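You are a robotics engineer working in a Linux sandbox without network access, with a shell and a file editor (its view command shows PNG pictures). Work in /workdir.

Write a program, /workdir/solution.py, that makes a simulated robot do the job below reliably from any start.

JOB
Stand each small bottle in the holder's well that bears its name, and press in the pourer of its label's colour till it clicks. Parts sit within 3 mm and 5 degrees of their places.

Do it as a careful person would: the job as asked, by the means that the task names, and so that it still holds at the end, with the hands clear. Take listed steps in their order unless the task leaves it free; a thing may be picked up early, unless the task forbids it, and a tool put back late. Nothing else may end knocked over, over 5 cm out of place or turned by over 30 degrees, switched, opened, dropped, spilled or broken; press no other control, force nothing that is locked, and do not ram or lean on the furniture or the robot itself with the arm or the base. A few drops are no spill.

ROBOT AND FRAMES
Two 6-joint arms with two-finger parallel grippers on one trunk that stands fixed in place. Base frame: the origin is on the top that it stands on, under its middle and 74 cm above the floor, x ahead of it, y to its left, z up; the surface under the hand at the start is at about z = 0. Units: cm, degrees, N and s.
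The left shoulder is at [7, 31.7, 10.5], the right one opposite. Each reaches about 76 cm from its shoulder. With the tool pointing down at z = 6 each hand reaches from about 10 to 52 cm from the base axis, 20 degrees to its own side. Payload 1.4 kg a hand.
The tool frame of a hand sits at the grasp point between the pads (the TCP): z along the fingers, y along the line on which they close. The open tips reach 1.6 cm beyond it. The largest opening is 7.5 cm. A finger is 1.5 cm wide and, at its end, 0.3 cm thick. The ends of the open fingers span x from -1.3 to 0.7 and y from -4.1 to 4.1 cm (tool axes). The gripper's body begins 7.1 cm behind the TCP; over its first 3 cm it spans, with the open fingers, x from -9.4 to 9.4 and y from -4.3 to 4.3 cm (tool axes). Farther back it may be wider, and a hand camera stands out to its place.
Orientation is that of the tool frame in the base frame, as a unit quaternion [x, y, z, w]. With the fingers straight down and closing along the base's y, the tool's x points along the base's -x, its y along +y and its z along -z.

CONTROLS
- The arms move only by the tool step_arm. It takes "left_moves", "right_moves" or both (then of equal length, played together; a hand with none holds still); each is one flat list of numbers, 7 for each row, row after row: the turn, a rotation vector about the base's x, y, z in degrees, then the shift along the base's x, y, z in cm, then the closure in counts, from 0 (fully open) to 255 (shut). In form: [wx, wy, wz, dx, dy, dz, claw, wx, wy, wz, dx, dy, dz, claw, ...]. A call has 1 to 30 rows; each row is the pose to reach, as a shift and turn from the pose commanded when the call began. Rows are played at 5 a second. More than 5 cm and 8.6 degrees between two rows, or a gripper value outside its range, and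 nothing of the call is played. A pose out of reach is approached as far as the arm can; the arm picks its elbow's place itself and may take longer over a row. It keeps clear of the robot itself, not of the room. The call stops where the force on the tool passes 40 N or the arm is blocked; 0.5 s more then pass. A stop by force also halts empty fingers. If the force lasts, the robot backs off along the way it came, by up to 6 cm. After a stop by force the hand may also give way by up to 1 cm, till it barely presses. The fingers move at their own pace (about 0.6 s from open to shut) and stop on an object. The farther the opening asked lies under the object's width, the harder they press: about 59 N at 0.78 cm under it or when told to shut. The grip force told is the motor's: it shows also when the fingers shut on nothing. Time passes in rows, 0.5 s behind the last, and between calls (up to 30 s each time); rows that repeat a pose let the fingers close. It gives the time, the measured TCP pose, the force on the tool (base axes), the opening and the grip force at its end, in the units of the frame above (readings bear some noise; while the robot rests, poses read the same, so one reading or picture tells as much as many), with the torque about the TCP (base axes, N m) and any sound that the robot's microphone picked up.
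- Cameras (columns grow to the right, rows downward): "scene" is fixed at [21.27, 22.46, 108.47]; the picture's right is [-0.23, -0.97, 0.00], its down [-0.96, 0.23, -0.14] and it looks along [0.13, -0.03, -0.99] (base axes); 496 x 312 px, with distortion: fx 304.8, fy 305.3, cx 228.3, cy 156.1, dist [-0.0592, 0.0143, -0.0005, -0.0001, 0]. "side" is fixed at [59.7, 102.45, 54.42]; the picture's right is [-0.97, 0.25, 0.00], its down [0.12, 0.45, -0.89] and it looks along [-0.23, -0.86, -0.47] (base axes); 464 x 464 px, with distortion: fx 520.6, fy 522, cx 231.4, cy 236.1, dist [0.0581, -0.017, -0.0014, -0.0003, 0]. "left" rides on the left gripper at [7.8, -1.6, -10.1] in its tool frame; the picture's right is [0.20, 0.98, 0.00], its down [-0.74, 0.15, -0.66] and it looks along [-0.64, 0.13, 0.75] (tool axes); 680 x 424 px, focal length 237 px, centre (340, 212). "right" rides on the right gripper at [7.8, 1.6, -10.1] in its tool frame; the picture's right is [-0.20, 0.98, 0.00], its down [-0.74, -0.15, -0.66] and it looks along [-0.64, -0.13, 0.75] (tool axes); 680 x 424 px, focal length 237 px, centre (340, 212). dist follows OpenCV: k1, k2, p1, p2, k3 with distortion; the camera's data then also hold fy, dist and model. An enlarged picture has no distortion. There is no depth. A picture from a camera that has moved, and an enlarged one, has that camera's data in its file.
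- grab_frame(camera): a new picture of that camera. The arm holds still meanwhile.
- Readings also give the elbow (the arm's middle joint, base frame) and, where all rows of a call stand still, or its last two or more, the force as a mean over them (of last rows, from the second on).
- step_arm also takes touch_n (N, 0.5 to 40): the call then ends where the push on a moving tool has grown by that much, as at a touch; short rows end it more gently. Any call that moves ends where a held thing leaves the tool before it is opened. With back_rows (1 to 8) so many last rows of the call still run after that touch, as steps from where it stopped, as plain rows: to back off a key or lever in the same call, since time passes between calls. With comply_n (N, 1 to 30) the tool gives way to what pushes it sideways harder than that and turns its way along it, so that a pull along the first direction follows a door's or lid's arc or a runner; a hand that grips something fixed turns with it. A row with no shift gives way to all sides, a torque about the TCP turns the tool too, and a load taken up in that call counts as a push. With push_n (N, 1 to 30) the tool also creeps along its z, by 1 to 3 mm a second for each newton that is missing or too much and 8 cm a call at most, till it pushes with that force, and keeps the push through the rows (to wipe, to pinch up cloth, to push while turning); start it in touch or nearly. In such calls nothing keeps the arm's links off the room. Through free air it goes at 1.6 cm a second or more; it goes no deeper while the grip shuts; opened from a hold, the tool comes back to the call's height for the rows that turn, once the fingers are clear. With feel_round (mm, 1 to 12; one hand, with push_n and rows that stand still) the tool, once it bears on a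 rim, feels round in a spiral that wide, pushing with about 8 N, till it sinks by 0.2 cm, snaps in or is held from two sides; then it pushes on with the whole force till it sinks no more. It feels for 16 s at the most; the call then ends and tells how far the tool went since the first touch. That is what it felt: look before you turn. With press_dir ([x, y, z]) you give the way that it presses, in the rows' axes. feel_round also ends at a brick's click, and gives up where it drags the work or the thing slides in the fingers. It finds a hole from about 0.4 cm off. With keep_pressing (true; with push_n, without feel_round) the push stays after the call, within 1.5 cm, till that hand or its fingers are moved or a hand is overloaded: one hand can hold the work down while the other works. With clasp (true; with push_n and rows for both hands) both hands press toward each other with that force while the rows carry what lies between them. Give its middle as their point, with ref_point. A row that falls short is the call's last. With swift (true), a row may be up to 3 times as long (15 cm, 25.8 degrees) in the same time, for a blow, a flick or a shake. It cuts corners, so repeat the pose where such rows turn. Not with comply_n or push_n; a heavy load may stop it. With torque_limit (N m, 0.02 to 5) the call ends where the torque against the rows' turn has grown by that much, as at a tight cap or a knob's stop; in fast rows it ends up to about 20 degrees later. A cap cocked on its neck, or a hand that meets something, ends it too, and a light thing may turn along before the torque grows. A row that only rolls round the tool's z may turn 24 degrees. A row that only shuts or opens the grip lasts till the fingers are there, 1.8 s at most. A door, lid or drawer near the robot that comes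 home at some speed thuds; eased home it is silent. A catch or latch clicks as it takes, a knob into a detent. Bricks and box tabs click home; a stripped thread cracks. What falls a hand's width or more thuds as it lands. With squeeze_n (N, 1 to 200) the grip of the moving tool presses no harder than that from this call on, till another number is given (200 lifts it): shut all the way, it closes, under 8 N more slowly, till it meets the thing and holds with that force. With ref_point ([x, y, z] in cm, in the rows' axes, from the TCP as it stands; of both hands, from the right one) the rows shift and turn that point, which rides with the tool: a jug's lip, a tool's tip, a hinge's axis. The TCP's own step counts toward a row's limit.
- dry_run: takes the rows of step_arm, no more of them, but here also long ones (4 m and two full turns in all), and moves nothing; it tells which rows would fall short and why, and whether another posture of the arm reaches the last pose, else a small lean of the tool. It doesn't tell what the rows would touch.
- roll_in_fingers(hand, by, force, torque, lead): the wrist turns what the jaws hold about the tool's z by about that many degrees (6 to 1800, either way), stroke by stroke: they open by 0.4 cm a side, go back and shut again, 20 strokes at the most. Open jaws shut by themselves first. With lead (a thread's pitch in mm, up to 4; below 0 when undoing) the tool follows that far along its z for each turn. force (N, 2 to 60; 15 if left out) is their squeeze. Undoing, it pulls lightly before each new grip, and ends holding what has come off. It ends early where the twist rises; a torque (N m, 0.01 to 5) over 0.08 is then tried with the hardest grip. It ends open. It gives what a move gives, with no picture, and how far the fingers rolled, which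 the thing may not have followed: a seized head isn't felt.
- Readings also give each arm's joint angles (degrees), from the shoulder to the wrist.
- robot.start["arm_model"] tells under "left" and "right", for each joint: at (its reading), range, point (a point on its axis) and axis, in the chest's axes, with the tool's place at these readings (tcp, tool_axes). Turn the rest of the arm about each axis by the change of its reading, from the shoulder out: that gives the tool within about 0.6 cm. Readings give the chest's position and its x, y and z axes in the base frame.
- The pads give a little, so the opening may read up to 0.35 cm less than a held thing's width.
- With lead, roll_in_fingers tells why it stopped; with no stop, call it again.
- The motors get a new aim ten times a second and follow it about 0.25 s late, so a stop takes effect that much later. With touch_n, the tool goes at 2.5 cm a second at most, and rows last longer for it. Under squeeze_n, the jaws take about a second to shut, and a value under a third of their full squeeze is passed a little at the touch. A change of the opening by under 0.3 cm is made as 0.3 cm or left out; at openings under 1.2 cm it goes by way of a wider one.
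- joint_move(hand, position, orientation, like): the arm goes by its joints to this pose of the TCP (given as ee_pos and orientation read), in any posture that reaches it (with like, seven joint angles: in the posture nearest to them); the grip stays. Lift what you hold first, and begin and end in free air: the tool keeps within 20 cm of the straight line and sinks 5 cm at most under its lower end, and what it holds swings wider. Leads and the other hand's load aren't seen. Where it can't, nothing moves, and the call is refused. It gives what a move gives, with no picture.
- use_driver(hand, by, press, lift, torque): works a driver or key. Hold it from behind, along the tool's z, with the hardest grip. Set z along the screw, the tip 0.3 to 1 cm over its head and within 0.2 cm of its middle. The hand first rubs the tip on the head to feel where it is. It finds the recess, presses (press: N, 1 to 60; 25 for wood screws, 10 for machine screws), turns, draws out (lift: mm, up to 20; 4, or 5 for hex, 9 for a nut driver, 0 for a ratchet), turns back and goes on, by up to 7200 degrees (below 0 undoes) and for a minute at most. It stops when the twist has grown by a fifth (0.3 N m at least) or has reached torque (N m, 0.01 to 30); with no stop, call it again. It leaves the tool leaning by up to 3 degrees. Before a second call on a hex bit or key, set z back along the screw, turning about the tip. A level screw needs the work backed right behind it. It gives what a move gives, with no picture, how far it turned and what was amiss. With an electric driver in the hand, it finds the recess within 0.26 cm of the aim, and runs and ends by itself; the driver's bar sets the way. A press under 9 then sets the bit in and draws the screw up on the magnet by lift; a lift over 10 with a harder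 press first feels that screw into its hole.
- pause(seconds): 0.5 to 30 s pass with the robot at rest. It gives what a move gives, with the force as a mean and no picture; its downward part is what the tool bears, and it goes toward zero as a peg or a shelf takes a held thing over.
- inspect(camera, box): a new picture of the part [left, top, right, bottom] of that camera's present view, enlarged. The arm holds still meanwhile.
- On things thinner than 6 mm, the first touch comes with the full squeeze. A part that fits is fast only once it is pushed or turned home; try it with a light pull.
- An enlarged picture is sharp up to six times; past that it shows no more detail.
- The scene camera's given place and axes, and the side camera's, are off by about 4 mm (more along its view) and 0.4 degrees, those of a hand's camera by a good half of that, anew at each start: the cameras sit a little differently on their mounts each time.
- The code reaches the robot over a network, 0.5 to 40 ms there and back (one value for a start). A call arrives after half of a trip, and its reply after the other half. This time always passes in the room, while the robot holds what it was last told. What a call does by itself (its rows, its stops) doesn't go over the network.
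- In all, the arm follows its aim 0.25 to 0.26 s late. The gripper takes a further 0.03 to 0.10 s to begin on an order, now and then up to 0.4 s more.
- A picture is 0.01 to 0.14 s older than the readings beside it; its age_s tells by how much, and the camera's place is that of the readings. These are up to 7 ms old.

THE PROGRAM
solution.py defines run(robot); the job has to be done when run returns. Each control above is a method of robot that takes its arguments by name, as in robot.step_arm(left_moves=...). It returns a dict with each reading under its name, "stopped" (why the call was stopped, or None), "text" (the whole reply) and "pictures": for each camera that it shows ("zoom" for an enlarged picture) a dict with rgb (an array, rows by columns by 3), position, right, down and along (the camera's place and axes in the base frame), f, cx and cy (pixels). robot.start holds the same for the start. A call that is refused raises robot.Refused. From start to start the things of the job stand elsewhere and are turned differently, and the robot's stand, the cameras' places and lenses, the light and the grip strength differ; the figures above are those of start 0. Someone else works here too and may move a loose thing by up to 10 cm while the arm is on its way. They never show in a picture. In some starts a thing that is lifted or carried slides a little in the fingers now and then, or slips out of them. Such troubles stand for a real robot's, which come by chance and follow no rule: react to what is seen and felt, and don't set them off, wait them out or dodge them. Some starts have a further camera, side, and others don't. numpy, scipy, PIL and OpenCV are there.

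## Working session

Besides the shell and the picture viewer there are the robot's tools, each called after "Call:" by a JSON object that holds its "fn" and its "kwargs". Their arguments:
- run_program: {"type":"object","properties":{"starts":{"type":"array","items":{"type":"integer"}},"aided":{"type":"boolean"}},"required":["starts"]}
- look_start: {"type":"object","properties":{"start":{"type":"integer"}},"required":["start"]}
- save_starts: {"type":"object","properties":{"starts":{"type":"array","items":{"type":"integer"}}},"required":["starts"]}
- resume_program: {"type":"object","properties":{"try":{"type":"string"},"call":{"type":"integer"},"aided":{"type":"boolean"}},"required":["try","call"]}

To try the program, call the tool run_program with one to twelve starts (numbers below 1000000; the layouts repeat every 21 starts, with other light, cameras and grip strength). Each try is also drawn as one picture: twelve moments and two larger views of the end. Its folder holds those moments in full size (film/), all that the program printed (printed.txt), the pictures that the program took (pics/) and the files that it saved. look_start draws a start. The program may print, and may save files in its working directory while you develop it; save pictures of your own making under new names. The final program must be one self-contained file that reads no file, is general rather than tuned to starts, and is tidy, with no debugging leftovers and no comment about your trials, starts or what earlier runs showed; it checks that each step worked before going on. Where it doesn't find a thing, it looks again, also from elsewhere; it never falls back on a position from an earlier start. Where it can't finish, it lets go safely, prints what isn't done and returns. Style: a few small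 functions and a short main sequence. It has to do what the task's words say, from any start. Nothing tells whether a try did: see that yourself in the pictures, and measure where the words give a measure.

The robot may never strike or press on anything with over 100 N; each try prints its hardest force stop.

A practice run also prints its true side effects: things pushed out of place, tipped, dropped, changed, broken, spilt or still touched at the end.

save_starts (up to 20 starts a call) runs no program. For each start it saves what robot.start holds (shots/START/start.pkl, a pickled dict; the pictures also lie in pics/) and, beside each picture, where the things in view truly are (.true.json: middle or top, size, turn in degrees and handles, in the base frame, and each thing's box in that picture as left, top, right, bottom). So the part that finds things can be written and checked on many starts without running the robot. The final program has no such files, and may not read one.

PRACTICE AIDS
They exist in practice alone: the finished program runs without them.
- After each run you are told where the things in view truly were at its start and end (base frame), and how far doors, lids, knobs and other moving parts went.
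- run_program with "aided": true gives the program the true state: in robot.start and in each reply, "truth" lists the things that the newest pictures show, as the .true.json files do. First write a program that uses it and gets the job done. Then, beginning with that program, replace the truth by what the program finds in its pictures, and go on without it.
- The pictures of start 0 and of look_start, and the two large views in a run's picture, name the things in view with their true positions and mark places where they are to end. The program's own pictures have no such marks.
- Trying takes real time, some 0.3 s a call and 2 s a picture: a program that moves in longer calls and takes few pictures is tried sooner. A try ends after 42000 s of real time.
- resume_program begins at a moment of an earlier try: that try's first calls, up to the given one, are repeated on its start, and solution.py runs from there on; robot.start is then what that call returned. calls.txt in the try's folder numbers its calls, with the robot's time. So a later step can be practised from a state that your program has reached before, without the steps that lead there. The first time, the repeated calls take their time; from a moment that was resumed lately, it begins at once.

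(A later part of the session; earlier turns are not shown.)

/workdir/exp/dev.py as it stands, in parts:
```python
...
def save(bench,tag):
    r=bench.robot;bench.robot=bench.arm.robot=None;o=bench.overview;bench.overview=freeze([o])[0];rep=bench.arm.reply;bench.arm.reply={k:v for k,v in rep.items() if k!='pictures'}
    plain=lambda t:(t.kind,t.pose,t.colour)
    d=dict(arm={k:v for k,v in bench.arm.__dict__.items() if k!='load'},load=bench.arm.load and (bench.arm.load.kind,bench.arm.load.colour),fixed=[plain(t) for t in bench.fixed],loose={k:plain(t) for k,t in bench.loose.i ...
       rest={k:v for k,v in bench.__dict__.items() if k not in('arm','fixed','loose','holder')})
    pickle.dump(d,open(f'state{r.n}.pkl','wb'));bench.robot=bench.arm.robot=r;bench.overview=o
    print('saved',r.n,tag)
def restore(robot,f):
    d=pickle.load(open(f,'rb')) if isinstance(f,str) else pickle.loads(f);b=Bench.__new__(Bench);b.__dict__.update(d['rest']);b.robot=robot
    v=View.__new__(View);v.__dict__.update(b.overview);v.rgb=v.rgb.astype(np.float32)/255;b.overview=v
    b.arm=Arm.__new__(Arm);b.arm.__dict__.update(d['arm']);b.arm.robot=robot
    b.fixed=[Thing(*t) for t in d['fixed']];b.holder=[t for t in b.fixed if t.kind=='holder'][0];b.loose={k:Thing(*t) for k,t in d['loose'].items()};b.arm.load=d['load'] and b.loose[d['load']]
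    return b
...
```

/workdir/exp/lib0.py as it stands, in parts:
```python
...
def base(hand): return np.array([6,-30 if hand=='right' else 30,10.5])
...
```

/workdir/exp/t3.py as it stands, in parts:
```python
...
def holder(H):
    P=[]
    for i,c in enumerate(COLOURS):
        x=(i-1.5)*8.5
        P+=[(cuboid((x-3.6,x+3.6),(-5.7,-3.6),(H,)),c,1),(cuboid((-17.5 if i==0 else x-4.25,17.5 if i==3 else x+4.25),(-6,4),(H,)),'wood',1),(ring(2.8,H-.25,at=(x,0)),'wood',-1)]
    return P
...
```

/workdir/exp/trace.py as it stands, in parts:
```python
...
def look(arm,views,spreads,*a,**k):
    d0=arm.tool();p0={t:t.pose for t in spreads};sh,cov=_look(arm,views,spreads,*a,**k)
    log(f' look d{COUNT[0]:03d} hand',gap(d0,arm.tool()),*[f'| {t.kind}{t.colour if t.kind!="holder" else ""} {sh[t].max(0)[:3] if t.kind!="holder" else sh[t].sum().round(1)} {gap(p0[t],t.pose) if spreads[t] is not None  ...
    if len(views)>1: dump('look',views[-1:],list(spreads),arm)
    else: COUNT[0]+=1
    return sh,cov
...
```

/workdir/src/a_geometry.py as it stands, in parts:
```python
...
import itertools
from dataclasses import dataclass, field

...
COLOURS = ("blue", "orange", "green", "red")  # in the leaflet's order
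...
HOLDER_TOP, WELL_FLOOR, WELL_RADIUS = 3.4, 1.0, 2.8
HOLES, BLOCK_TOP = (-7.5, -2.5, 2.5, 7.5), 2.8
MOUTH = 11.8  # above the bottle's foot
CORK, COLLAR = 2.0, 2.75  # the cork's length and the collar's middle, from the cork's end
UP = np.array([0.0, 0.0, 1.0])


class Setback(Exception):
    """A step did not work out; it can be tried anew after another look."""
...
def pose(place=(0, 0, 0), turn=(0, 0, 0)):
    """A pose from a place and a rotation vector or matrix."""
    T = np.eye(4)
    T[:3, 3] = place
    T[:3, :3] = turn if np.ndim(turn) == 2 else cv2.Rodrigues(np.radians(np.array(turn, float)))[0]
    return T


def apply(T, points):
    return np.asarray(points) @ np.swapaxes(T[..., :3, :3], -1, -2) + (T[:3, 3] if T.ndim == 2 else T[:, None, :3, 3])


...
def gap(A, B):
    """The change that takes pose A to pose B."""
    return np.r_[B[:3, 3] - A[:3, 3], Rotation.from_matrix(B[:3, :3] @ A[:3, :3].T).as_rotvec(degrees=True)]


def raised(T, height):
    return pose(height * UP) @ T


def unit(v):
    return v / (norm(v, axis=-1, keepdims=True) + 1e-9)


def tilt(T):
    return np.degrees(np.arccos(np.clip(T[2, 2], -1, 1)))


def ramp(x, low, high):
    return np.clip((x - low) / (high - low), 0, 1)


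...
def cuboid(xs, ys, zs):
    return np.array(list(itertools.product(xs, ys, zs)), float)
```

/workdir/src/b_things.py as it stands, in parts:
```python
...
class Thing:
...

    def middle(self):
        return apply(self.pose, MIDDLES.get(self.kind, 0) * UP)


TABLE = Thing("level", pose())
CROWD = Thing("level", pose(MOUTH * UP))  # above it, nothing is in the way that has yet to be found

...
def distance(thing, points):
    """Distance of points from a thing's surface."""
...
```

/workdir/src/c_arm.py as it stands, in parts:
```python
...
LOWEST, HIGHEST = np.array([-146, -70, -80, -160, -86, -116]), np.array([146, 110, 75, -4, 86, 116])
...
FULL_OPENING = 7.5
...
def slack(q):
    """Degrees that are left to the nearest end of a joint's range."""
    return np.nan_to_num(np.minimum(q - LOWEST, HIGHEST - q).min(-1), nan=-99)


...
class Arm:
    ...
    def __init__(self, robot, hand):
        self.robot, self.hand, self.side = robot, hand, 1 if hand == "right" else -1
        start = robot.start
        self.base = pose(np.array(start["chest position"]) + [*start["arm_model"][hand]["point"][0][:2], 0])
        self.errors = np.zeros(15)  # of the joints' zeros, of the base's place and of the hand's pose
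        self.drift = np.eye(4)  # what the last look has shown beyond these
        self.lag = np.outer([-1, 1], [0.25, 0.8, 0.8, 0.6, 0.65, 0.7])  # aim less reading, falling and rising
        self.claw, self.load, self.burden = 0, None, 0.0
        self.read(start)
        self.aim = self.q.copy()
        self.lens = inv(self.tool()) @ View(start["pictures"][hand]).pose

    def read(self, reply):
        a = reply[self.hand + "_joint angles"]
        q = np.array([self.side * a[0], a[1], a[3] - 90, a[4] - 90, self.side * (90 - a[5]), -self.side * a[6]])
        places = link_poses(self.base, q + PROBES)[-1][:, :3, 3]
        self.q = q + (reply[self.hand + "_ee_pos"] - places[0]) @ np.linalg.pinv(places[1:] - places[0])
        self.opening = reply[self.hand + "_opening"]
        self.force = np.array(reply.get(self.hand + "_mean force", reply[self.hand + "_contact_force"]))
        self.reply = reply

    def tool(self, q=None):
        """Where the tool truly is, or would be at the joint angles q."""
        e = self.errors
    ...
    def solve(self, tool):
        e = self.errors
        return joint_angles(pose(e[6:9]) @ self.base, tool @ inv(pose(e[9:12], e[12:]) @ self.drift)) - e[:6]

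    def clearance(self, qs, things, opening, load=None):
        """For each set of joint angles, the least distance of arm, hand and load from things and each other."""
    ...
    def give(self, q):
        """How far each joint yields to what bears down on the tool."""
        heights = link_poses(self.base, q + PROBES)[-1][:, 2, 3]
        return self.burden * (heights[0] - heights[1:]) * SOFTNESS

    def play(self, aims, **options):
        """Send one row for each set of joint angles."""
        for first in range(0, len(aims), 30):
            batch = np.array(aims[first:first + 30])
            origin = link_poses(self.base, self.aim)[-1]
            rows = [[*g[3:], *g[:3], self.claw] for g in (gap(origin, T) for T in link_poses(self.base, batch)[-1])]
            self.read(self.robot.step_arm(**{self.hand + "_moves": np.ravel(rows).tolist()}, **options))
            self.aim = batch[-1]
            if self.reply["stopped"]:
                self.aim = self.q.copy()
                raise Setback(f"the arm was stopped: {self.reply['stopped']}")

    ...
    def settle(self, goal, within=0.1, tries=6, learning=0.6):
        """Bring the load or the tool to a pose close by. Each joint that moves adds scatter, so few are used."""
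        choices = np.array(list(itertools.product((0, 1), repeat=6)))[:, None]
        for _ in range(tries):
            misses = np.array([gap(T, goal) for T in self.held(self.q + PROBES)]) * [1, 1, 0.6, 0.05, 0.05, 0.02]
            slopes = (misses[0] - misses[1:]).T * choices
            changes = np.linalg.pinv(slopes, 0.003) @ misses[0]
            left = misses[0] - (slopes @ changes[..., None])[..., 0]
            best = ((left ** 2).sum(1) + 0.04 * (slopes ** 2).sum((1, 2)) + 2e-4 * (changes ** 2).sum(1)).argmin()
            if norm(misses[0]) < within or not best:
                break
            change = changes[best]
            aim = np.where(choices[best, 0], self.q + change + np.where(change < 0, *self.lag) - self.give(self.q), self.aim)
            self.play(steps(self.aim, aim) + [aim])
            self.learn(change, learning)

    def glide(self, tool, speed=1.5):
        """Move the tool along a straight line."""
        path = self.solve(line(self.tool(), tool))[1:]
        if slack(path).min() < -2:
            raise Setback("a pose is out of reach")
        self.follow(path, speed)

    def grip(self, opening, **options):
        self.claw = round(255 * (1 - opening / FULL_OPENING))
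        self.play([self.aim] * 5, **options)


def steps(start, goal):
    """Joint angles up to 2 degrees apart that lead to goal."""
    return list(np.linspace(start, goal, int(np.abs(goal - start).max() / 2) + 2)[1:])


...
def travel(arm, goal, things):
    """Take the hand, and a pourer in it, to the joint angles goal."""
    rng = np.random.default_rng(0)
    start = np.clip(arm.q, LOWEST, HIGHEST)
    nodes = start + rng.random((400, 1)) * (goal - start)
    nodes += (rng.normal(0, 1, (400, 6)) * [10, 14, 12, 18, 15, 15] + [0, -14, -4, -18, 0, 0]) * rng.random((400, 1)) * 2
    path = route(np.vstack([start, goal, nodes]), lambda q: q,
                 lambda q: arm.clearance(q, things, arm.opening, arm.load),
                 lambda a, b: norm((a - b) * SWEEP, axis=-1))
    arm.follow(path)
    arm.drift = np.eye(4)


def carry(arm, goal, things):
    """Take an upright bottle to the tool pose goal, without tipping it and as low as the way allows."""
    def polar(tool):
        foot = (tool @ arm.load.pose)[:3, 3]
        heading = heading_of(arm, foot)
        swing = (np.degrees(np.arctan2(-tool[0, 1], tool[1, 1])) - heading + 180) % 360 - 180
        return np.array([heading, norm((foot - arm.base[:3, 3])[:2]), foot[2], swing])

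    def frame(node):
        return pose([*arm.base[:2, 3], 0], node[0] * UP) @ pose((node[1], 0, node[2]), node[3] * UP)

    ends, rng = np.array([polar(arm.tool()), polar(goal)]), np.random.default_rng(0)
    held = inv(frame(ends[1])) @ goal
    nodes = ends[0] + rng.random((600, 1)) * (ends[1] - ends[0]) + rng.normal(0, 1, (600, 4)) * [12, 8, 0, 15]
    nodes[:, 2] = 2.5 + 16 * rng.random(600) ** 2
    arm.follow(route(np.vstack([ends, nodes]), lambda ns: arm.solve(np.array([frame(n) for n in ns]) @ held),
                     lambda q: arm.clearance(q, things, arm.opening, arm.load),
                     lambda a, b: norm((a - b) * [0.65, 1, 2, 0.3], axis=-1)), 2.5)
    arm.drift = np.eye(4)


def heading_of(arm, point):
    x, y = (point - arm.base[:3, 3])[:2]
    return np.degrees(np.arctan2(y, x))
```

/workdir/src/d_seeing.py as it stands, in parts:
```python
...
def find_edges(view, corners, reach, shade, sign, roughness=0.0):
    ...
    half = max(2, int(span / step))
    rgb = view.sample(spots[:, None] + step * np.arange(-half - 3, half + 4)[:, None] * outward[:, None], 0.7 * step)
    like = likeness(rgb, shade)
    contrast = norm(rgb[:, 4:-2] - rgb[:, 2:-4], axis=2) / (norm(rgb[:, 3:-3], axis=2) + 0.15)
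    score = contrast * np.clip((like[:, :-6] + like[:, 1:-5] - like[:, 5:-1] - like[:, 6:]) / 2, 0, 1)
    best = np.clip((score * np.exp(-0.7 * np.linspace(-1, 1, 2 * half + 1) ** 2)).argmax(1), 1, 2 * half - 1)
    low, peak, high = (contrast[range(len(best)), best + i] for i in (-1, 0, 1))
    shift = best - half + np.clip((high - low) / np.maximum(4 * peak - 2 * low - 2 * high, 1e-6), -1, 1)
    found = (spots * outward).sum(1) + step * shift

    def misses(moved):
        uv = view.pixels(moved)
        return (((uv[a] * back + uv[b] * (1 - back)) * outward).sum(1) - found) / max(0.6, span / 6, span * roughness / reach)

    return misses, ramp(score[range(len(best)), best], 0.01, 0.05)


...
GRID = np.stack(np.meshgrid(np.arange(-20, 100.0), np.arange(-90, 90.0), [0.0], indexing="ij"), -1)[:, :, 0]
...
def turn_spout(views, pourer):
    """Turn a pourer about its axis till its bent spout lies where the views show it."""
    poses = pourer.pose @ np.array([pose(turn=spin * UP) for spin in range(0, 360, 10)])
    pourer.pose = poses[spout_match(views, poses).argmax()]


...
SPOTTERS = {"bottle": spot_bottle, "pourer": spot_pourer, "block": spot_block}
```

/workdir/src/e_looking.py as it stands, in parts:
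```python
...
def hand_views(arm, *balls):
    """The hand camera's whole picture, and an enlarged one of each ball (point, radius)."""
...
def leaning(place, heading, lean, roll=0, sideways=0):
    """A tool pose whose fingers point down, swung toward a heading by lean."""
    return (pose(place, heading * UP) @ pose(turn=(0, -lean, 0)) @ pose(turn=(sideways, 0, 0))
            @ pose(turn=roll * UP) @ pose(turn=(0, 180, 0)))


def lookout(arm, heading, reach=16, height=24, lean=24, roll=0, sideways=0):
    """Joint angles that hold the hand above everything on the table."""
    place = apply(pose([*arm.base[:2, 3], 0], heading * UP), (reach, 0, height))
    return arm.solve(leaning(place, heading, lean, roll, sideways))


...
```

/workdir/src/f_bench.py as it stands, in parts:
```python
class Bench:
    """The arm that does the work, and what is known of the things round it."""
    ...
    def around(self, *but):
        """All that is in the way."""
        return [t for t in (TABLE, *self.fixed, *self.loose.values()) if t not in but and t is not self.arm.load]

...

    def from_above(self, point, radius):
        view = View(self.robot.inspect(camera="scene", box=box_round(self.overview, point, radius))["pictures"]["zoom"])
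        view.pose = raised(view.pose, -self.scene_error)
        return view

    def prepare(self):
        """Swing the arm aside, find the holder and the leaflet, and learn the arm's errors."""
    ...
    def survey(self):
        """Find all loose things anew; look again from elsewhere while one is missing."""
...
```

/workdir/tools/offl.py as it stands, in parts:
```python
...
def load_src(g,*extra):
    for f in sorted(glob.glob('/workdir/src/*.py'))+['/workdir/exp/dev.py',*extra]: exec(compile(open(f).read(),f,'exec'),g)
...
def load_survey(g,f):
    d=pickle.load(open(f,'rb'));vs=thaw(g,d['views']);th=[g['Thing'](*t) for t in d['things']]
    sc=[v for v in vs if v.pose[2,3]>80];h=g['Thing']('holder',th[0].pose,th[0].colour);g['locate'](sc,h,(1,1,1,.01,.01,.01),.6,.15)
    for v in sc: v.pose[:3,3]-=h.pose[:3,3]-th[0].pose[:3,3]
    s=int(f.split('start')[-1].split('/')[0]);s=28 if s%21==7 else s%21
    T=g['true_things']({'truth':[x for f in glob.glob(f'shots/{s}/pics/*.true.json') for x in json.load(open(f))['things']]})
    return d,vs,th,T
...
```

```bash
cd /workdir; cp -r src v/src_ctx3; python3 - <<'E'
import re
def sub(f,a,b,n=1):
    s=open(f).read();assert s.count(a)>=1,(f,a);open(f,'w').write(s.replace(a,b) if n==0 else s.replace(a,b,n))
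sub('src/a_geometry.py','from dataclasses import dataclass, field','from collections import Counter\nfrom dataclasses import dataclass')
sub('src/a_geometry.py','HOLES, BLOCK_TOP = (-7.5, -2.5, 2.5, 7.5), 2.8\n','BLOCK_TOP = 2.8\n')
sub('src/a_geometry.py','UP = np.array([0.0, 0.0, 1.0])\n','UP = np.array([0.0, 0.0, 1.0])\nRANDOM = np.random.default_rng(0)\n')
sub('src/a_geometry.py','def unit(v):','''def aligned(T, goal):
    """The pose with goal's place and axis that is turned least from T."""
    return pose(goal[:3, 3], Rotation.align_vectors([goal[:3, 2]], [T[:3, 2]])[0].as_matrix() @ T[:3, :3])


def unit(v):''')
sub('src/c_arm.py','''        self.claw, self.load, self.burden = 0, None, 0.0
''','''        self.claw, self.load, self.burden = 0, None, 0.0
        self.clicks = []  # where the hand was at each click
''')
sub('src/c_arm.py','''        self.reply = reply
''','''        self.reply = reply
        if any(sound in str(reply.get("heard")) for sound in ("snap", "click")):
            self.clicks.append(self.tool()[:3, 3])
''')
sub('src/c_arm.py','''    rng = np.random.default_rng(0)
    start = np.clip(arm.q, LOWEST, HIGHEST)
    nodes = start + rng.random((400, 1)) * (goal - start)
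    nodes += (rng.normal(0, 1, (400, 6)) * [10, 14, 12, 18, 15, 15] + [0, -14, -4, -18, 0, 0]) * rng.random((400, 1)) * 2
''','''    start = np.clip(arm.q, LOWEST, HIGHEST)
    nodes = start + RANDOM.random((400, 1)) * (goal - start)
    nodes += RANDOM.normal([0, -28, -8, -36, 0, 0], [20, 28, 24, 36, 30, 30], (400, 6)) * RANDOM.random((400, 1))
''')
sub('src/c_arm.py','''    ends, rng = np.array([polar(arm.tool()), polar(goal)]), np.random.default_rng(0)''','''    ends = np.array([polar(arm.tool()), polar(goal)])''')
sub('src/c_arm.py','''ends[0] + rng.random((600, 1)) * (ends[1] - ends[0]) + rng.normal(0, 1, (600, 4)) * [12, 8, 0, 15]''','''ends[0] + RANDOM.random((600, 1)) * (ends[1] - ends[0]) + RANDOM.normal(0, [12, 8, 0, 15], (600, 4))''')
sub('src/c_arm.py','16 * rng.random(600)','16 * RANDOM.random(600)')
sub('src/c_arm.py','''            aim = np.where(choices[best, 0], self.q + change + np.where(change < 0, *self.lag) - self.give(self.q), self.aim)
''','''            aim = self.q + change + np.where(change < 0, *self.lag) - self.give(self.q)
            aim = np.where(choices[best, 0], aim, self.aim)
''')
sub('src/d_seeing.py','''    found = (spots * outward).sum(1) + step * shift
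''','''    found, scatter = (spots * outward).sum(1) + step * shift, max(0.6, span / 6, span * roughness / reach)
''')
sub('src/d_seeing.py','''found) / max(0.6, span / 6, span * roughness / reach)''','''found) / scatter''')
E
cat > src/g_moves.py <<'E'
# ---------------------------------------------------------------- taking and setting down

BACK = {"bottle": 8, "pourer": 6}  # how far the hand stands off before and after a hold
WEIGHT = {"bottle": 3, "pourer": 0.2}
MARGINS = {"bottle": (1.05,), "pourer": (1.1, 0.6, 0.3)}  # between an open finger and the thing

# Ways to hold a thing: its pose in the tool's frame, its width between the fingers, and a cost.
BOTTLE_GRIPS = [(inv(leaning(height * UP, 0, lean)), width, cost + lean / 40)
                for height, width, cost in ((6.6, 5.4, 0), (11, 2.5, 2)) for lean in range(12, 70, 8)]
POURER_GRIPS = [(pose(depth * UP) @ inv(leaning(height * UP, 0, lean, roll)), width, cost + abs(lean - 70) / 40)
                for height, depth, width, cost in ((COLLAR, 0.6, 3, 0), (COLLAR, 1.1, 3, 1), (0.9, 1.0, 1.5, 3))
                for roll in (0, 180) for lean in range(30, 121, 10)]
CORK_IN_SIGHT = [(held, width, cost) for held, width, cost in POURER_GRIPS if width == 3 and held[0, 2] < 0]
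ASTRIDE = [(inv(leaning(6.1 * UP, 0, lean, roll)), 1.2, abs(lean - 10) / 5)  # the tips 1 cm over the collar
           for lean in (4, 10, 16, 22, 28) for roll in range(-90, 91, 30)]


def spun(T, angles=range(0, 360, 10)):
    """Poses of a round thing turned about its axis; at 0 its x points as far down as it can."""
    y = unit(np.cross(T[:3, 2], [0.02, 0, -1]))
    return pose(T[:3, 3], np.c_[np.cross(y, T[:3, 2]), y, T[:3, 2]]) @ np.array([pose(turn=a * UP) for a in angles])


def appraise(arm, tools, kind, opening, things):
    """A cost for each tool pose at which the hand is to take or leave a thing; infinite where it cannot."""
    ways = [tools @ pose(-back * UP) for back in (0, 1, 3, BACK[kind])] + [raised(tools, 2), raised(tools, 4)]
    qs = np.array([arm.solve(way) for way in ways])
    costs, able = np.full(len(tools), np.inf), (slack(qs) > 1).all(0) & (np.abs(qs - qs[0]).max((0, 2)) < 50)
    able[able] = arm.clearance(qs[0, able], [TABLE], opening) > 0.15
    if able.any():
        qs = qs[:, able]
        room = arm.clearance(qs.reshape(-1, 6), things, opening).reshape(len(ways), -1).min(0)
        strain = 2 * ramp(slack(qs[0]), 12, 0) + (qs[0, :, 4] / 50) ** 2 + (qs[0, :, 5] / 120) ** 2
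        costs[able] = np.where(room > 0.03, 1.5 * ramp(room, 2, 0) + 4 * ramp(room, 0.5, 0) + strain, np.inf)
    return costs


def choose_grasp(arm, thing, ways, others, destinations=None):
    """The best tool pose and opening for taking a thing so that it can be left at one of the destinations."""
    best = (np.inf, None, None)
    for held, width, cost in sorted(ways, key=lambda way: way[2]):
        if cost >= best[0]:
            break
        tools = spun(thing.pose) @ inv(held)
        tools = tools[arm.clearance(arm.solve(tools), [thing], width + 2 * MARGINS[thing.kind][-1]) > 0.05]
        options = [(np.inf, None, None)]
        for margin in MARGINS[thing.kind] if len(tools) else ():
            costs = appraise(arm, tools, thing.kind, width + 2 * margin, others) + cost + 0.5 / margin
            options.append((costs.min(), tools[costs.argmin()], width + 2 * margin))
        cost, tool, opening = min(options, key=lambda option: option[0])
        if cost < best[0] and destinations is not None:
            cost += appraise(arm, destinations @ inv(held), thing.kind, width + 2, others).min()
        if cost < best[0]:
            best = (cost, tool, opening)
    return best


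def sight(bench, thing, reach, spread=0.7):
    """Look at a thing from close by, and correct its pose, its neighbours' and the hand's."""
    arm, spreads = bench.arm, {bench.holder: None}
    for other in bench.loose.values():
        if other is not arm.load and distance(other, thing.middle()) < 6:
            spreads[other] = (0.3, 0.3, 0.03, 0.1, 0.1, 2)
    if thing.kind == "bottle":
        spreads[thing] = (spread, spread, 0.03, 0.5, 0.5, 0.1)
    elif thing.middle()[2] < 2:
        spreads[thing] = (spread, spread, 0.03, 0.5, 0.5, 6)
    else:
        spreads[thing] = (spread, spread, spread, 5, 5, 6)
    views = hand_views(arm, (thing.middle(), 7 if thing.kind == "bottle" else 5))
    if look(arm, views, spreads, (0.25, 0.4), reach)[0][thing][:, 0].max() < 0.3:
        raise Setback(f"the {thing} is not where it was")
    if thing.kind == "pourer":
        turn_spout(views, thing)


def reach_for(bench, thing, ways, destinations=None):
    """Put the open fingers round a thing, looking at it again on the way."""
    arm, stand_off = bench.arm, pose(-BACK[thing.kind] * UP)
    for attempt in range(4):
        _, tool, opening = choose_grasp(arm, thing, ways, bench.around(thing, TABLE), destinations)
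        if tool is None:
            raise Setback(f"there is no way to reach the {thing}")
        arm.grip(opening)
        miss = gap(arm.tool(), tool @ stand_off)
        if attempt and norm(miss[:3]) < 3 and norm(miss[3:]) < 16:
            break
        travel(arm, arm.solve(tool @ stand_off), bench.around())
        sight(bench, thing, 1.0)
    else:
        raise Setback(f"the hand found no good stand at the {thing}")
    held = inv(tool) @ thing.pose
    for back in (2.5, 0):
        poses = spun(thing.pose, range(360)) @ inv(held)
        tool = poses[np.einsum("nij,ij->n", poses[:, :3, :3], tool[:3, :3]).argmax()]
        arm.glide(tool @ pose(-back * UP), 1.2)
        arm.settle(tool @ pose(-back * UP), 0.12 if opening < 4.5 else 0.2)
        if back:
            sight(bench, thing, 0.5, 0.3)


def take(bench, thing, ways, destinations):
    """Grip a thing and lift it."""
    arm = bench.arm
    reach_for(bench, thing, ways, destinations)
    arm.grip(0)
    if arm.opening < 1:
        raise Setback(f"the fingers missed the {thing}")
    thing.pose = inv(arm.tool()) @ thing.pose
    thing.pose[1, 3] -= thing.middle()[1]
    arm.load, arm.burden = thing, WEIGHT[thing.kind]
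    arm.glide(raised(arm.tool(), 4), 1)


def bring(bench, destinations, height):
    """Bring the load to hover over the best of the destinations, and give that one."""
    arm, load = bench.arm, bench.arm.load
    costs = appraise(arm, destinations @ inv(load.pose), load.kind, arm.opening + 2, bench.around(TABLE))
    if not np.isfinite(costs.min()):
        raise Setback(f"the {load} cannot be brought to its place as it is held")
    goal = raised(destinations[costs.argmin()], height) @ inv(load.pose)
    if load.kind == "bottle":
        carry(arm, goal, bench.around())
    else:
        travel(arm, arm.solve(goal), bench.around())
    return destinations[costs.argmin()]


def watch(bench, host, reach):
    """See how the load lies in the fingers, and where it is to go in."""
    arm, load = bench.arm, bench.arm.load
    spreads = {bench.holder: None, load: (0.3, 0.05, 0.3, 1.5, 4, 1.5)}
    if host:
        spreads.setdefault(host, (0.1, 0.1, 0.02, 0.3, 0.3, 0.01))
    views = hand_views(arm, (apply(arm.held(), 5 * UP), 7) if load.kind == "bottle" else (arm.held()[:3, 3], 5))
    shares = look(arm, views, spreads, (0.3, 0.5), reach)[0]
    if min(shares[thing].max() for thing in (load, host or load)) < 0.3:
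        raise Setback(f"the {load} or its place is not seen")


def line_up(bench, host, hover, within):
    """Hold the load at a pose in the host's frame, as the camera shows it; gives that pose in the base frame."""
    arm = bench.arm
    for attempt in range(7):
        watch(bench, host, 0.4 if attempt else 1.0)
        goal = aligned(arm.held(), host.pose @ hover)
        miss = gap(arm.held(), goal)
        if norm(miss[:2]) < within * (1 + attempt / 8) and abs(miss[2]) < 0.3 and norm(miss[3:]) < 2:
            return goal
        if norm(miss[:3]) > 0.7:
            arm.glide(goal @ inv(arm.load.pose), 1)
        arm.settle(goal, 0.7 * within, 4)
    raise Setback(f"the {arm.load} could not be lined up")


def lower(arm, start, depth):
    """Lower the load from the pose start till it bears on something; gives how far it went."""
    for down in np.arange(0.4, depth + 0.9, 0.4):
        arm.settle(raised(start, -down), 0, 1, 0)
        gone = (start - arm.held())[2, 3]
        if gone > depth or down - gone > 0.45:
            break
    return gone


def let_go(bench, place):
    """Open the fingers, draw the hand back and see that the load stays at its place."""
    arm, load = bench.arm, bench.arm.load
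    load.pose, arm.load, arm.burden = aligned(arm.held(), place), None, 0
    arm.grip(min(arm.opening + 2.2, FULL_OPENING))
    arm.glide(arm.tool() @ pose(-BACK[load.kind] * UP))
    sight(bench, load, 0.8, 0.5)


def free_places(bench, thing):
    """Poses in which a thing can be left on the table and be taken again with ease."""
    arm, others = bench.arm, bench.around(thing, TABLE) + bench.full_wells()
    rest, (held, width, _) = (pose(), BOTTLE_GRIPS[2]) if thing.kind == "bottle" else (LYING, CORK_IN_SIGHT[4])
    spots = apply(bench.holder.pose, cuboid(range(-30, 31, 3), range(-24, 7, 3), [0]))
    room = np.min([distance(other, spots + UP) for other in others], 0)
    poses = np.array([pose(spot, (heading_of(arm, spot) + yaw) * UP) @ rest for spot in spots for yaw in (-85, 0, 85)])
    costs = appraise(arm, poses @ inv(held), thing.kind, width + 2.2, others).reshape(-1, 3)
    costs += np.where(room > 6, 3 * ramp(room, 10, 6) + norm(spots - thing.pose[:3, 3], axis=1) / 40, np.inf)[:, None]
    best = [3 * spot + way for way in range(3) for spot in np.argsort(costs[:, way])[:6] if costs[spot, way] < np.inf]
    if not best:
        raise Setback("there is no free place on the table")
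    return np.concatenate([spun(T, range(0, 360, 15)) for T in poses[best]])


E
cat > src/h_job.py <<'E'
# ---------------------------------------------------------------- the job

def set_aside(bench, thing):
    """Leave a thing at a free place on the table."""
    arm, places = bench.arm, free_places(bench, thing)
    if not arm.load:
        take(bench, thing, BOTTLE_GRIPS if thing.kind == "bottle" else POURER_GRIPS, places)
    place = bring(bench, places, 3)
    watch(bench, None, 1.0)
    start = aligned(arm.held(), raised(place, 1))
    arm.glide(start @ inv(thing.pose), 1)
    lower(arm, start, 1.1)
    let_go(bench, place)


def stand(bench, bottle):
    """Stand a bottle in the well that bears its name."""
    well = bench.well(bottle.colour)
    take(bench, bottle, BOTTLE_GRIPS, spun(well))
    bring(bench, spun(well), 4)
    start = line_up(bench, bench.holder, inv(bench.holder.pose) @ raised(well, 3), 0.1)
    if lower(bench.arm, start, 3) < 2.4:
        raise Setback(f"the {bottle} did not go into its well")
    let_go(bench, well)


def insert(bench, pourer):
    """Put a pourer's cork into its bottle. The camera is least sure along its view, so that is where it feels."""
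    arm, bottle = bench.arm, bench.loose["bottle", pourer.colour]
    take(bench, pourer, CORK_IN_SIGHT, spun(bottle.pose @ SEAT))
    bring(bench, spun(bottle.pose @ SEAT), CORK + 2)
    along = unit(apply(inv(bottle.pose) @ arm.tool(), arm.lens[:3, 3]) * [-1, -1, 0])
    for offset in (0, 0.25, -0.25, 0.5, -0.5):
        start = line_up(bench, bottle, pose((MOUTH + 0.4) * UP + offset * along), 0.08)
        if lower(arm, start, CORK + 0.2) > 1.1:
            return let_go(bench, raised(bottle.pose @ SEAT, 0.1))
        arm.glide(raised(start, 0.3) @ inv(pourer.pose), 0.5)
    raise Setback(f"the {pourer} did not go into its bottle")


def press(bench, pourer):
    """Press on a pourer's collar, on both sides of its spout, a little harder each time till it clicks."""
    arm, seat = bench.arm, bench.loose["bottle", pourer.colour].pose @ SEAT
    reach_for(bench, pourer, ASTRIDE)
    arm.grip(1.4)
    touch = pose(apply(seat, 5.1 * UP), arm.tool()[:3, :3])
    arm.glide(touch, 0.5)
    q = arm.solve(raised(touch, -0.2))
    for force in range(6, 43, 4):
        arm.bear(q, force)
        if bench.clicked(pourer):
            break
    arm.bear(q, 0)
    pourer.pose = aligned(pourer.pose, seat)
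    arm.glide(raised(touch, 1))
    arm.grip(3.4)
    arm.glide(arm.tool() @ pose(-5 * UP))
    if not bench.clicked(pourer):
        raise Setback(f"the {pourer} did not click")
    sight(bench, pourer, 0.6, 0.3)


def awkward(bench, pourer):
    """Whether a pourer is in a well, or lies so that it could not be taken straight to its bottle."""
    others, seats = bench.around(pourer, TABLE) + bench.full_wells(), spun(bench.well(pourer.colour) @ SEAT)
    return bench.in_well(pourer) or choose_grasp(bench.arm, pourer, CORK_IN_SIGHT, others, seats)[0] > 12


def open_steps(bench):
    """The steps that can be done now, in their order."""
    bottles, pourers = ([t for t in bench.loose.values() if t.kind == kind] for kind in ("bottle", "pourer"))
    if not all(map(bench.placed, bottles)):
        yield from ((set_aside, t) for t in pourers if not bench.placed(t) and awkward(bench, t))
    yield from ((stand, t) for t in bottles if not bench.placed(t))
    for pourer in pourers:
        if bench.placed(pourer):
            yield from [(press, pourer)] * (not bench.clicked(pourer))
        elif bench.placed(bench.loose.get(("bottle", pourer.colour))):
            yield set_aside if awkward(bench, pourer) else insert, pourer


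def back_out(bench):
    """After a setback: leave what is still held at a safe place, and draw the open hand back."""
    arm = bench.arm
    arm.burden = WEIGHT[arm.load.kind] if arm.load else 0
    if arm.load and not arm.reply["stopped"]:
        arm.glide(raised(arm.tool(), 3), 1)
        return set_aside(bench, arm.load)
    if arm.load:
        arm.load.pose, arm.load, arm.burden = arm.held(), None, 0
    arm.grip(min(arm.opening + 2.2, FULL_OPENING))
    arm.glide(arm.tool() @ pose(-6 * UP))


def run(robot):
    bench, tries = Bench(robot), Counter()
    bench.prepare()
    bench.survey()
    while True:
        step, thing = next(((s, t) for s, t in open_steps(bench) if tries[s, str(t)] < 4), (None, None))
        if not step:
            break
        tries[step, str(thing)] += 1
        try:
            step(bench, thing)
        except Setback as setback:
            print(setback)
            back_out(bench)
            bench.survey()
    travel(bench.arm, lookout(bench.arm, heading_of(bench.arm, bench.holder.pose[:3, 3])), bench.around())
E
python3 - <<'E'
def sub(f,a,b,n=1):
    s=open(f).read();assert s.count(a)>=1,(f,a);open(f,'w').write(s.replace(a,b) if n==0 else s.replace(a,b,n))
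sub('src/b_things.py','''    def middle(self):''','''    def __str__(self):
        return f"{self.colour} {self.kind}"

    def middle(self):''')
sub('src/b_things.py','''TABLE = Thing("level", pose())
''','''SEAT = pose((MOUTH - CORK) * UP)  # of a pourer, in its bottle's frame
LYING = pose((-COLLAR, 0, 1.5), (0, 90, 0))  # a pourer on the table
TABLE = Thing("level", pose())
''')
sub('src/c_arm.py','''    def grip(self, opening, **options):
        self.claw = round(255 * (1 - opening / FULL_OPENING))
        self.play([self.aim] * 5, **options)
''','''    def bear(self, q, force):
        """Stay at the joint angles q and press straight down with a force."""
        self.burden = -force
        aim = q + self.lag.mean(0) - self.give(q)
        self.play(steps(self.aim, aim) + [aim] * 2)

    def grip(self, opening):
        self.claw = round(255 * (1 - opening / FULL_OPENING))
        self.play([self.aim] * 5)
''')
sub('src/c_arm.py','def play(self, aims, **options):','def play(self, aims):')
sub('src/c_arm.py','np.ravel(rows).tolist()}, **options))','np.ravel(rows).tolist()}))')
sub('src/f_bench.py','''    def from_above(self''','''    def full_wells(self):
        """The bottles that are yet to stand in the wells, as they will."""
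        return [Thing("bottle", self.well(c), c) for c in COLOURS if not self.placed(self.loose.get(("bottle", c)))]

    def in_well(self, thing):
        return any(norm((thing.middle() - self.well(colour)[:3, 3])[:2]) < WELL_RADIUS for colour in COLOURS)

    def placed(self, thing):
        """Whether a bottle stands in its well, or a pourer's cork is in its bottle."""
        if thing is None or thing is self.arm.load:
            return False
        home = self.well(thing.colour) @ (SEAT if thing.kind == "pourer" else pose())
        x, y, z = (thing.pose - home)[:3, 3]
        return np.hypot(x, y) < 1 and abs(z) < 1.7 and tilt(thing.pose) < 25

    def clicked(self, pourer):
        return any(norm((spot - self.well(pourer.colour)[:3, 3])[:2]) < 4 for spot in self.arm.clicks)

    def from_above(self''')
E
cat > exp/t14.py <<'E'
from tools.offl import *
load_src(globals())
for f in sorted(glob.glob('runs/00[89]_*/survey.pkl')):
    d,vs,th,T=load_survey(globals(),f);s=int(f.split('start')[-1].split('/')[0])%21
    class R: pass
    r=R();r.start=pickle.load(open(f'shots/{28 if s==7 else s}/start.pkl','rb'))
    b=Bench(r);b.fixed=th;b.holder=th[0];a=b.arm;a.errors=d['errors'];a.lens=d['lens'];a.q=d['aim'];a.aim=d['aim']
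    places=GRID[norm(GRID - a.base[:3, 3], axis=-1) < 80]
    for kind, colour in [("block", None), *itertools.product(("bottle", "pourer"), COLOURS)]:
        thing, sureness = SPOTTERS[kind](vs, colour, places, b.around(TABLE))
        if sureness > 1: b.loose[kind, colour] = thing
    r.n=s;save(b,'x');os.rename(f'state{s}.pkl',f'v/bench{s}.pkl');print(s,len(b.loose))
E
python3 - < exp/t14.py 2>&1 | grep -v saved | tr '\n' ';'
```

```text
0 9;1 9;16 9;6 9;2 9;3 9;7 9;9 7;10 9;12 8;13 8;14 9;17 9;18 9;19 7;
```

```bash
cd /workdir; cat > exp/t15.py <<'E'
from tools.offl import *
load_src(globals())
def simulate(b):
    arm=b.arm;out=[];tries=Counter()
    while True:
        t0=time.time()
        step,thing=next(((s,t) for s,t in open_steps(b) if tries[s,str(t)]<1),(None,None))
        if not step: break
        tries[step,str(thing)]+=1;n=step.__name__
        try:
            if n=='set_aside': dest=free_places(b,thing);ways=POURER_GRIPS
            elif n=='stand': dest=spun(b.well(thing.colour));ways=BOTTLE_GRIPS
            elif n=='insert': dest=spun(b.well(thing.colour)@SEAT);ways=CORK_IN_SIGHT
            else: dest=None;ways=ASTRIDE
        except Setback as e: out.append(f'!!{n} {thing} {e}');continue
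        cost,tool,op=choose_grasp(arm,thing,ways,b.around(thing,TABLE),dest)
        if tool is None: out.append(f'!!{n} {thing}');continue
        held=inv(tool)@thing.pose
        out.append(f'{n[:3]} {thing.colour[0]} {cost:.1f}/{op:.1f}/{np.degrees(np.arccos(-held[2,2])):.0f} ({time.time()-t0:.0f}s)')
        if dest is None: arm.clicks.append(thing.pose[:3,3]);continue
        cs=appraise(arm,dest@inv(held),thing.kind,op,b.around(thing,TABLE));thing.pose=dest[cs.argmin()]
    return out
if __name__=='__main__':
  for s in (0,1,2,3,6,7,9,10,12,13,14,16,17,18,19):
    b=restore(None,f'v/bench{s}.pkl');b.arm.clicks=[]
    print(s,[k for k in itertools.product(("bottle", "pourer"), COLOURS) if k not in b.loose],' | '.join(simulate(b)),flush=True)
E
python3 - < exp/t15.py
```

```text
0 [] set o 7.6/4.2/110 (1s) | !!set_aside red pourer | sta b 1.6/7.5/44 (1s) | sta o 0.9/7.5/12 (1s) | sta g 1.1/7.5/12 (1s) | sta r 1.0/7.5/12 (1s) | ins b 4.7/5.2/80 (0s) | pre b 2.9/3.4/22 (0s) | ins o 1.9/5.2/70 (0s) | pre o 1.7/3.4/16 (0s) | ins g 2.7/5.2/60 (0s) | pre g 1.7/3.4/16 (0s) | ins r 10.1/3.6/60 (0s) | pre r 2.9/3.4/22 (0s)
1 [] !!set_aside blue pourer | set o 1.5/5.2/90 (1s) | set g 1.5/5.2/70 (1s) | sta b 1.2/7.5/28 (1s) | sta o 0.8/7.5/12 (1s) | sta g 1.1/7.5/20 (1s) | sta r 0.8/7.5/12 (1s) | ins o 1.8/5.2/70 (0s) | pre o 1.8/3.4/16 (0s) | ins g 1.4/5.2/70 (0s) | pre g 2.2/3.4/16 (0s) | ins r 1.6/5.2/80 (0s) | pre r 3.1/3.4/22 (0s)
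2 [] set g 4.5/4.2/120 (2s) | set r 1.2/5.2/70 (1s) | sta b 1.6/7.5/44 (1s) | sta o 1.5/7.5/36 (1s) | sta g 1.1/7.5/12 (1s) | sta r 1.0/7.5/12 (1s) | ins b 2.6/5.2/80 (0s) | pre b 2.2/3.4/16 (0s) | ins o 3.3/5.2/60 (0s) | pre o 2.2/3.4/16 (0s) | ins g 1.4/5.2/70 (0s) | pre g 1.8/3.4/16 (0s) | ins r 1.6/5.2/70 (0s) | pre r 1.8/3.4/16 (0s)
3 [] set b 5.5/3.7/70 (1s) | set o 8.4/2.7/90 (2s) | set g 2.1/5.2/70 (2s) | !!set_aside red pourer | sta b 1.2/7.5/28 (1s) | sta o 2.4/7.5/36 (1s) | sta g 0.9/7.5/12 (1s) | sta r 1.4/7.5/20 (1s) | ins b 1.5/5.2/70 (0s) | pre b 1.8/3.4/16 (0s) | ins o 2.1/5.2/70 (1s) | pre o 2.1/3.4/16 (0s) | ins g 1.5/5.2/70 (0s) | pre g 2.9/3.4/22 (0s)
6 [] !!set_aside orange pourer | !!set_aside red pourer | sta b 0.8/7.5/12 (1s) | sta o 0.9/7.5/12 (1s) | sta g 2.5/7.5/36 (1s) | sta r 1.8/7.5/28 (1s) | ins b 2.2/5.2/70 (0s) | pre b 2.9/3.4/22 (0s) | ins g 3.1/3.6/70 (1s) | pre g 3.1/3.4/22 (0s)
7 [] set b 2.0/5.2/90 (1s) | !!set_aside orange pourer | set g 7.3/3.6/100 (2s) | set r 1.4/5.2/90 (2s) | sta b 1.3/7.5/28 (1s) | sta o 1.3/7.5/20 (1s) | sta g 1.2/7.5/20 (1s) | sta r 1.1/7.5/20 (1s) | ins b 1.5/5.2/70 (0s) | pre b 1.8/3.4/16 (0s) | ins g 3.0/5.2/70 (1s) | pre g 1.7/3.4/16 (0s) | ins r 1.4/5.2/70 (1s) | pre r 2.2/3.4/16 (0s)
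9 [('bottle', 'blue'), ('bottle', 'green')] !!set_aside blue pourer | !!set_aside orange pourer | !!set_aside green pourer | !!set_aside red pourer | !!stand orange bottle | !!stand red bottle
10 [] !!set_aside blue pourer | set o 8.4/3.6/100 (1s) | !!set_aside green pourer | sta b 1.2/7.5/28 (1s) | sta o 1.1/7.5/12 (1s) | sta g 3.1/7.5/36 (1s) | sta r 1.1/7.5/20 (1s) | ins o 1.2/5.2/70 (0s) | pre o 1.7/3.4/16 (0s) | ins r 2.9/5.2/80 (1s) | pre r 2.9/3.4/22 (0s)
12 [('pourer', 'orange')] !!set_aside blue pourer | sta b 0.8/7.5/12 (1s) | sta o 2.6/7.5/44 (1s) | sta g 1.2/7.5/12 (1s) | sta r 0.8/7.5/12 (0s) | ins g 5.2/3.6/80 (0s) | pre g 1.9/3.4/16 (0s) | ins r 2.8/5.2/80 (0s) | pre r 1.9/3.4/16 (0s)
13 [('bottle', 'red')] set b 1.3/5.2/80 (1s) | set o 6.6/2.1/80 (2s) | set r 1.6/5.2/70 (2s) | sta b 1.0/7.5/20 (1s) | sta o 0.9/7.5/12 (1s) | sta g 1.9/7.5/28 (1s) | ins b 2.9/5.2/70 (0s) | pre b 1.9/3.4/16 (0s) | ins o 4.2/5.2/80 (0s) | pre o 1.7/3.4/16 (0s) | ins g 4.0/5.2/70 (0s) | pre g 1.7/3.4/16 (0s)
14 [] !!set_aside orange pourer | set g 2.8/5.2/100 (1s) | sta b 1.0/7.5/20 (1s) | sta o 1.0/7.5/12 (1s) | sta g 0.8/7.5/12 (1s) | sta r 2.7/7.5/36 (1s) | ins b 2.6/5.2/70 (0s) | pre b 1.8/3.4/16 (0s) | ins g 1.5/5.2/70 (1s) | pre g 1.8/3.4/16 (0s) | ins r 9.4/4.2/90 (1s) | pre r 2.1/3.4/16 (0s)
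16 [] set b 1.6/5.2/80 (1s) | !!set_aside red pourer | sta b 0.8/7.5/12 (1s) | sta o 0.9/7.5/12 (1s) | sta g 1.1/7.5/20 (1s) | sta r 0.8/7.5/12 (1s) | ins b 3.7/5.2/80 (1s) | pre b 1.7/3.4/16 (0s) | ins o 3.7/3.6/70 (0s) | pre o 1.7/3.4/16 (0s) | ins g 6.7/5.2/30 (1s) | pre g 1.7/3.4/16 (0s)
17 [] set b 1.3/5.2/70 (1s) | !!set_aside orange pourer | set g 1.9/5.2/90 (1s) | !!set_aside red pourer | sta b 0.8/7.5/12 (1s) | sta o 0.9/7.5/12 (1s) | sta g 1.3/7.5/12 (1s) | sta r 1.7/7.5/28 (1s) | ins b 2.3/5.2/70 (0s) | pre b 1.9/3.4/16 (0s) | ins g 2.7/5.2/80 (1s) | pre g 1.7/3.4/16 (0s)
18 [] set b 1.5/5.2/70 (1s) | set g 7.1/2.7/110 (2s) | set r 1.4/5.2/80 (1s) | sta b 3.7/7.5/60 (1s) | sta o 1.1/7.5/12 (1s) | sta g 1.1/7.5/12 (1s) | sta r 1.0/7.5/12 (1s) | ins b 1.6/5.2/70 (0s) | pre b 2.9/3.4/22 (0s) | ins o 1.2/5.2/70 (0s) | pre o 2.2/3.4/16 (0s) | ins g 1.6/5.2/60 (0s) | pre g 2.3/3.4/16 (0s) | ins r 1.4/5.2/70 (0s) | pre r 2.2/3.4/16 (0s)
19 [('pourer', 'blue'), ('pourer', 'orange')] !!set_aside green pourer | !!stand blue bottle | !!stand orange bottle | !!stand green bottle | !!stand red bottle
```

```bash
cd /workdir; cat > exp/t16.py <<'E'
from tools.offl import *
load_src(globals())
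for s in (9,19):
    b=restore(None,f'v/bench{s}.pkl');print(s,b.arm.hand,b.holder.pose[:3,3],b.holder.pose[:2,0],b.fixed[1].pose[:3,3],b.arm.errors)
for s,c in ((0,'red'),(1,'blue'),(3,'red'),(6,'orange'),(6,'red'),(7,'orange'),(10,'green'),(14,'orange'),(16,'red'),(17,'orange')):
    b=restore(None,f'v/bench{s}.pkl');arm=b.arm;p=b.loose['pourer',c];H=inv(b.holder.pose)
    print(s,c,'mid',apply(H,p.middle()),'axis',(H@p.pose)[:3,2],'x',(H@p.pose)[:3,0],'reach',norm((p.middle()-arm.base[:3,3])[:2]).round(1),'rel yaw',(np.degrees(np.arctan2(p.pose[1,2],p.pose[0,2]))-heading_of(arm,p.middle())).round(),
      {f'{t.kind[0]}{str(t.colour)[0]}':round(float(distance(t,p.middle())),1) for t in b.around(p,TABLE) if distance(t,p.middle())<9})
    print('    free grasp',choose_grasp(arm,p,POURER_GRIPS,b.around(p,TABLE))[::2],'alone',choose_grasp(arm,p,POURER_GRIPS,[b.holder])[::2], 'nothing',choose_grasp(arm,p,POURER_GRIPS,[b.fixed[2]])[::2])
E
python3 - < exp/t16.py
```

```text
9 left [ 32.24 -16.55   0.  ] [ 0.71 -0.71] [ 50.48 -15.19   0.02] [ 0.47  0.99 -1.7   1.74 -0.87  4.33 -0.67  0.43 -0.47 -0.27 -0.1   0.11 -0.04 -0.3  -0.04]
19 left [ 39.35 -16.38   0.  ] [ 0.7  -0.71] [46.96  4.03  0.74] [-1.06 -0.04  0.48  1.7   0.48 -0.14 -0.07  0.76 -0.13 -0.01 -0.17 -0.32  0.01 -0.14  0.02]
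0 red mid [-11.16   6.17   1.46] axis [ 0.85  0.52 -0.01] x [-0. -0. -1.] reach 39.0 rel yaw -99.0 {'h(': 2.2, 'pb': 4.0}
    free grasp (inf, None) alone (np.float64(8.883514297682035), 3.6) nothing (np.float64(1.0918794487132395), 5.2)
1 blue mid [ 4.23 -0.95  3.76] axis [-0.   -0.01  1.  ] x [0.7  0.71 0.01] reach 37.4 rel yaw -189.0 {'h(': 1.9}
    free grasp (np.float64(6.55458656422926), 3.6) alone (np.float64(6.55458656422926), 3.6) nothing (np.float64(0.9549054808829074), 5.2)
3 red mid [ -1.31 -24.03   1.43] axis [0.23 0.97 0.01] x [-0.84  0.2  -0.5 ] reach 11.2 rel yaw 8.0 {}
    free grasp (inf, None) alone (inf, None) nothing (inf, None)
6 orange mid [-2.28  6.24  1.49] axis [ 0.95 -0.32 -0.  ] x [ 0. -0.  1.] reach 41.4 rel yaw -92.0 {'h(': 2.2, 'bb': 5.3}
    free grasp (inf, None) alone (np.float64(6.461841935484807), 2.7) nothing (np.float64(0.9958515383571702), 5.2)
6 red mid [-12.9  -0.3   2.7] axis [-0.73 -0.57  0.38] x [0.3  0.23 0.93] reach 33.1 rel yaw 131.0 {'h(': 1.7, 'bb': 6.0}
    free grasp (inf, None) alone (np.float64(8.586236845564585), 3.6) nothing (np.float64(0.5795460242929801), 5.2)
7 orange mid [ 3.63 -8.24  1.6 ] axis [-0.99  0.17  0.01] x [-0.15 -0.85 -0.5 ] reach 26.2 rel yaw 98.0 {'h(': 2.2, 'bN': 1.7}
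    free grasp (inf, None) alone (np.float64(5.306133494275616), 2.7) nothing (np.float64(1.004792444870001), 5.2)
10 green mid [-8.56 -7.56  1.57] axis [ 0.99 -0.11  0.01] x [0.09 0.86 0.5 ] reach 25.4 rel yaw -95.0 {'h(': 1.6, 'bN': 2.4}
    free grasp (inf, None) alone (inf, None) nothing (np.float64(0.9918868701575074), 5.2)
14 orange mid [ 4.69 -8.38  1.6 ] axis [-0.98  0.22 -0.  ] x [-0.19 -0.85 -0.5 ] reach 32.2 rel yaw 113.0 {'h(': 2.4, 'bN': 1.6}
    free grasp (inf, None) alone (np.float64(4.833755136725955), 2.7) nothing (np.float64(0.8890477546428632), 5.2)
16 red mid [4.14 0.23 2.64] axis [-0.92 -0.1   0.37] x [0.37 0.04 0.93] reach 36.5 rel yaw 118.0 {'h(': 1.6, 'pb': 8.4}
    free grasp (inf, None) alone (inf, None) nothing (np.float64(0.6745277890623851), 5.2)
17 orange mid [3.88 0.67 3.71] axis [-0. -0.  1.] x [-0.25  0.97  0.  ] reach 35.1 rel yaw -160.0 {'h(': 2.0, 'bg': 8.4, 'pr': 6.8}
    free grasp (np.float64(6.949164372575577), 4.2) alone (np.float64(6.949164372575577), 4.2) nothing (np.float64(0.9573612990037137), 5.2)
```

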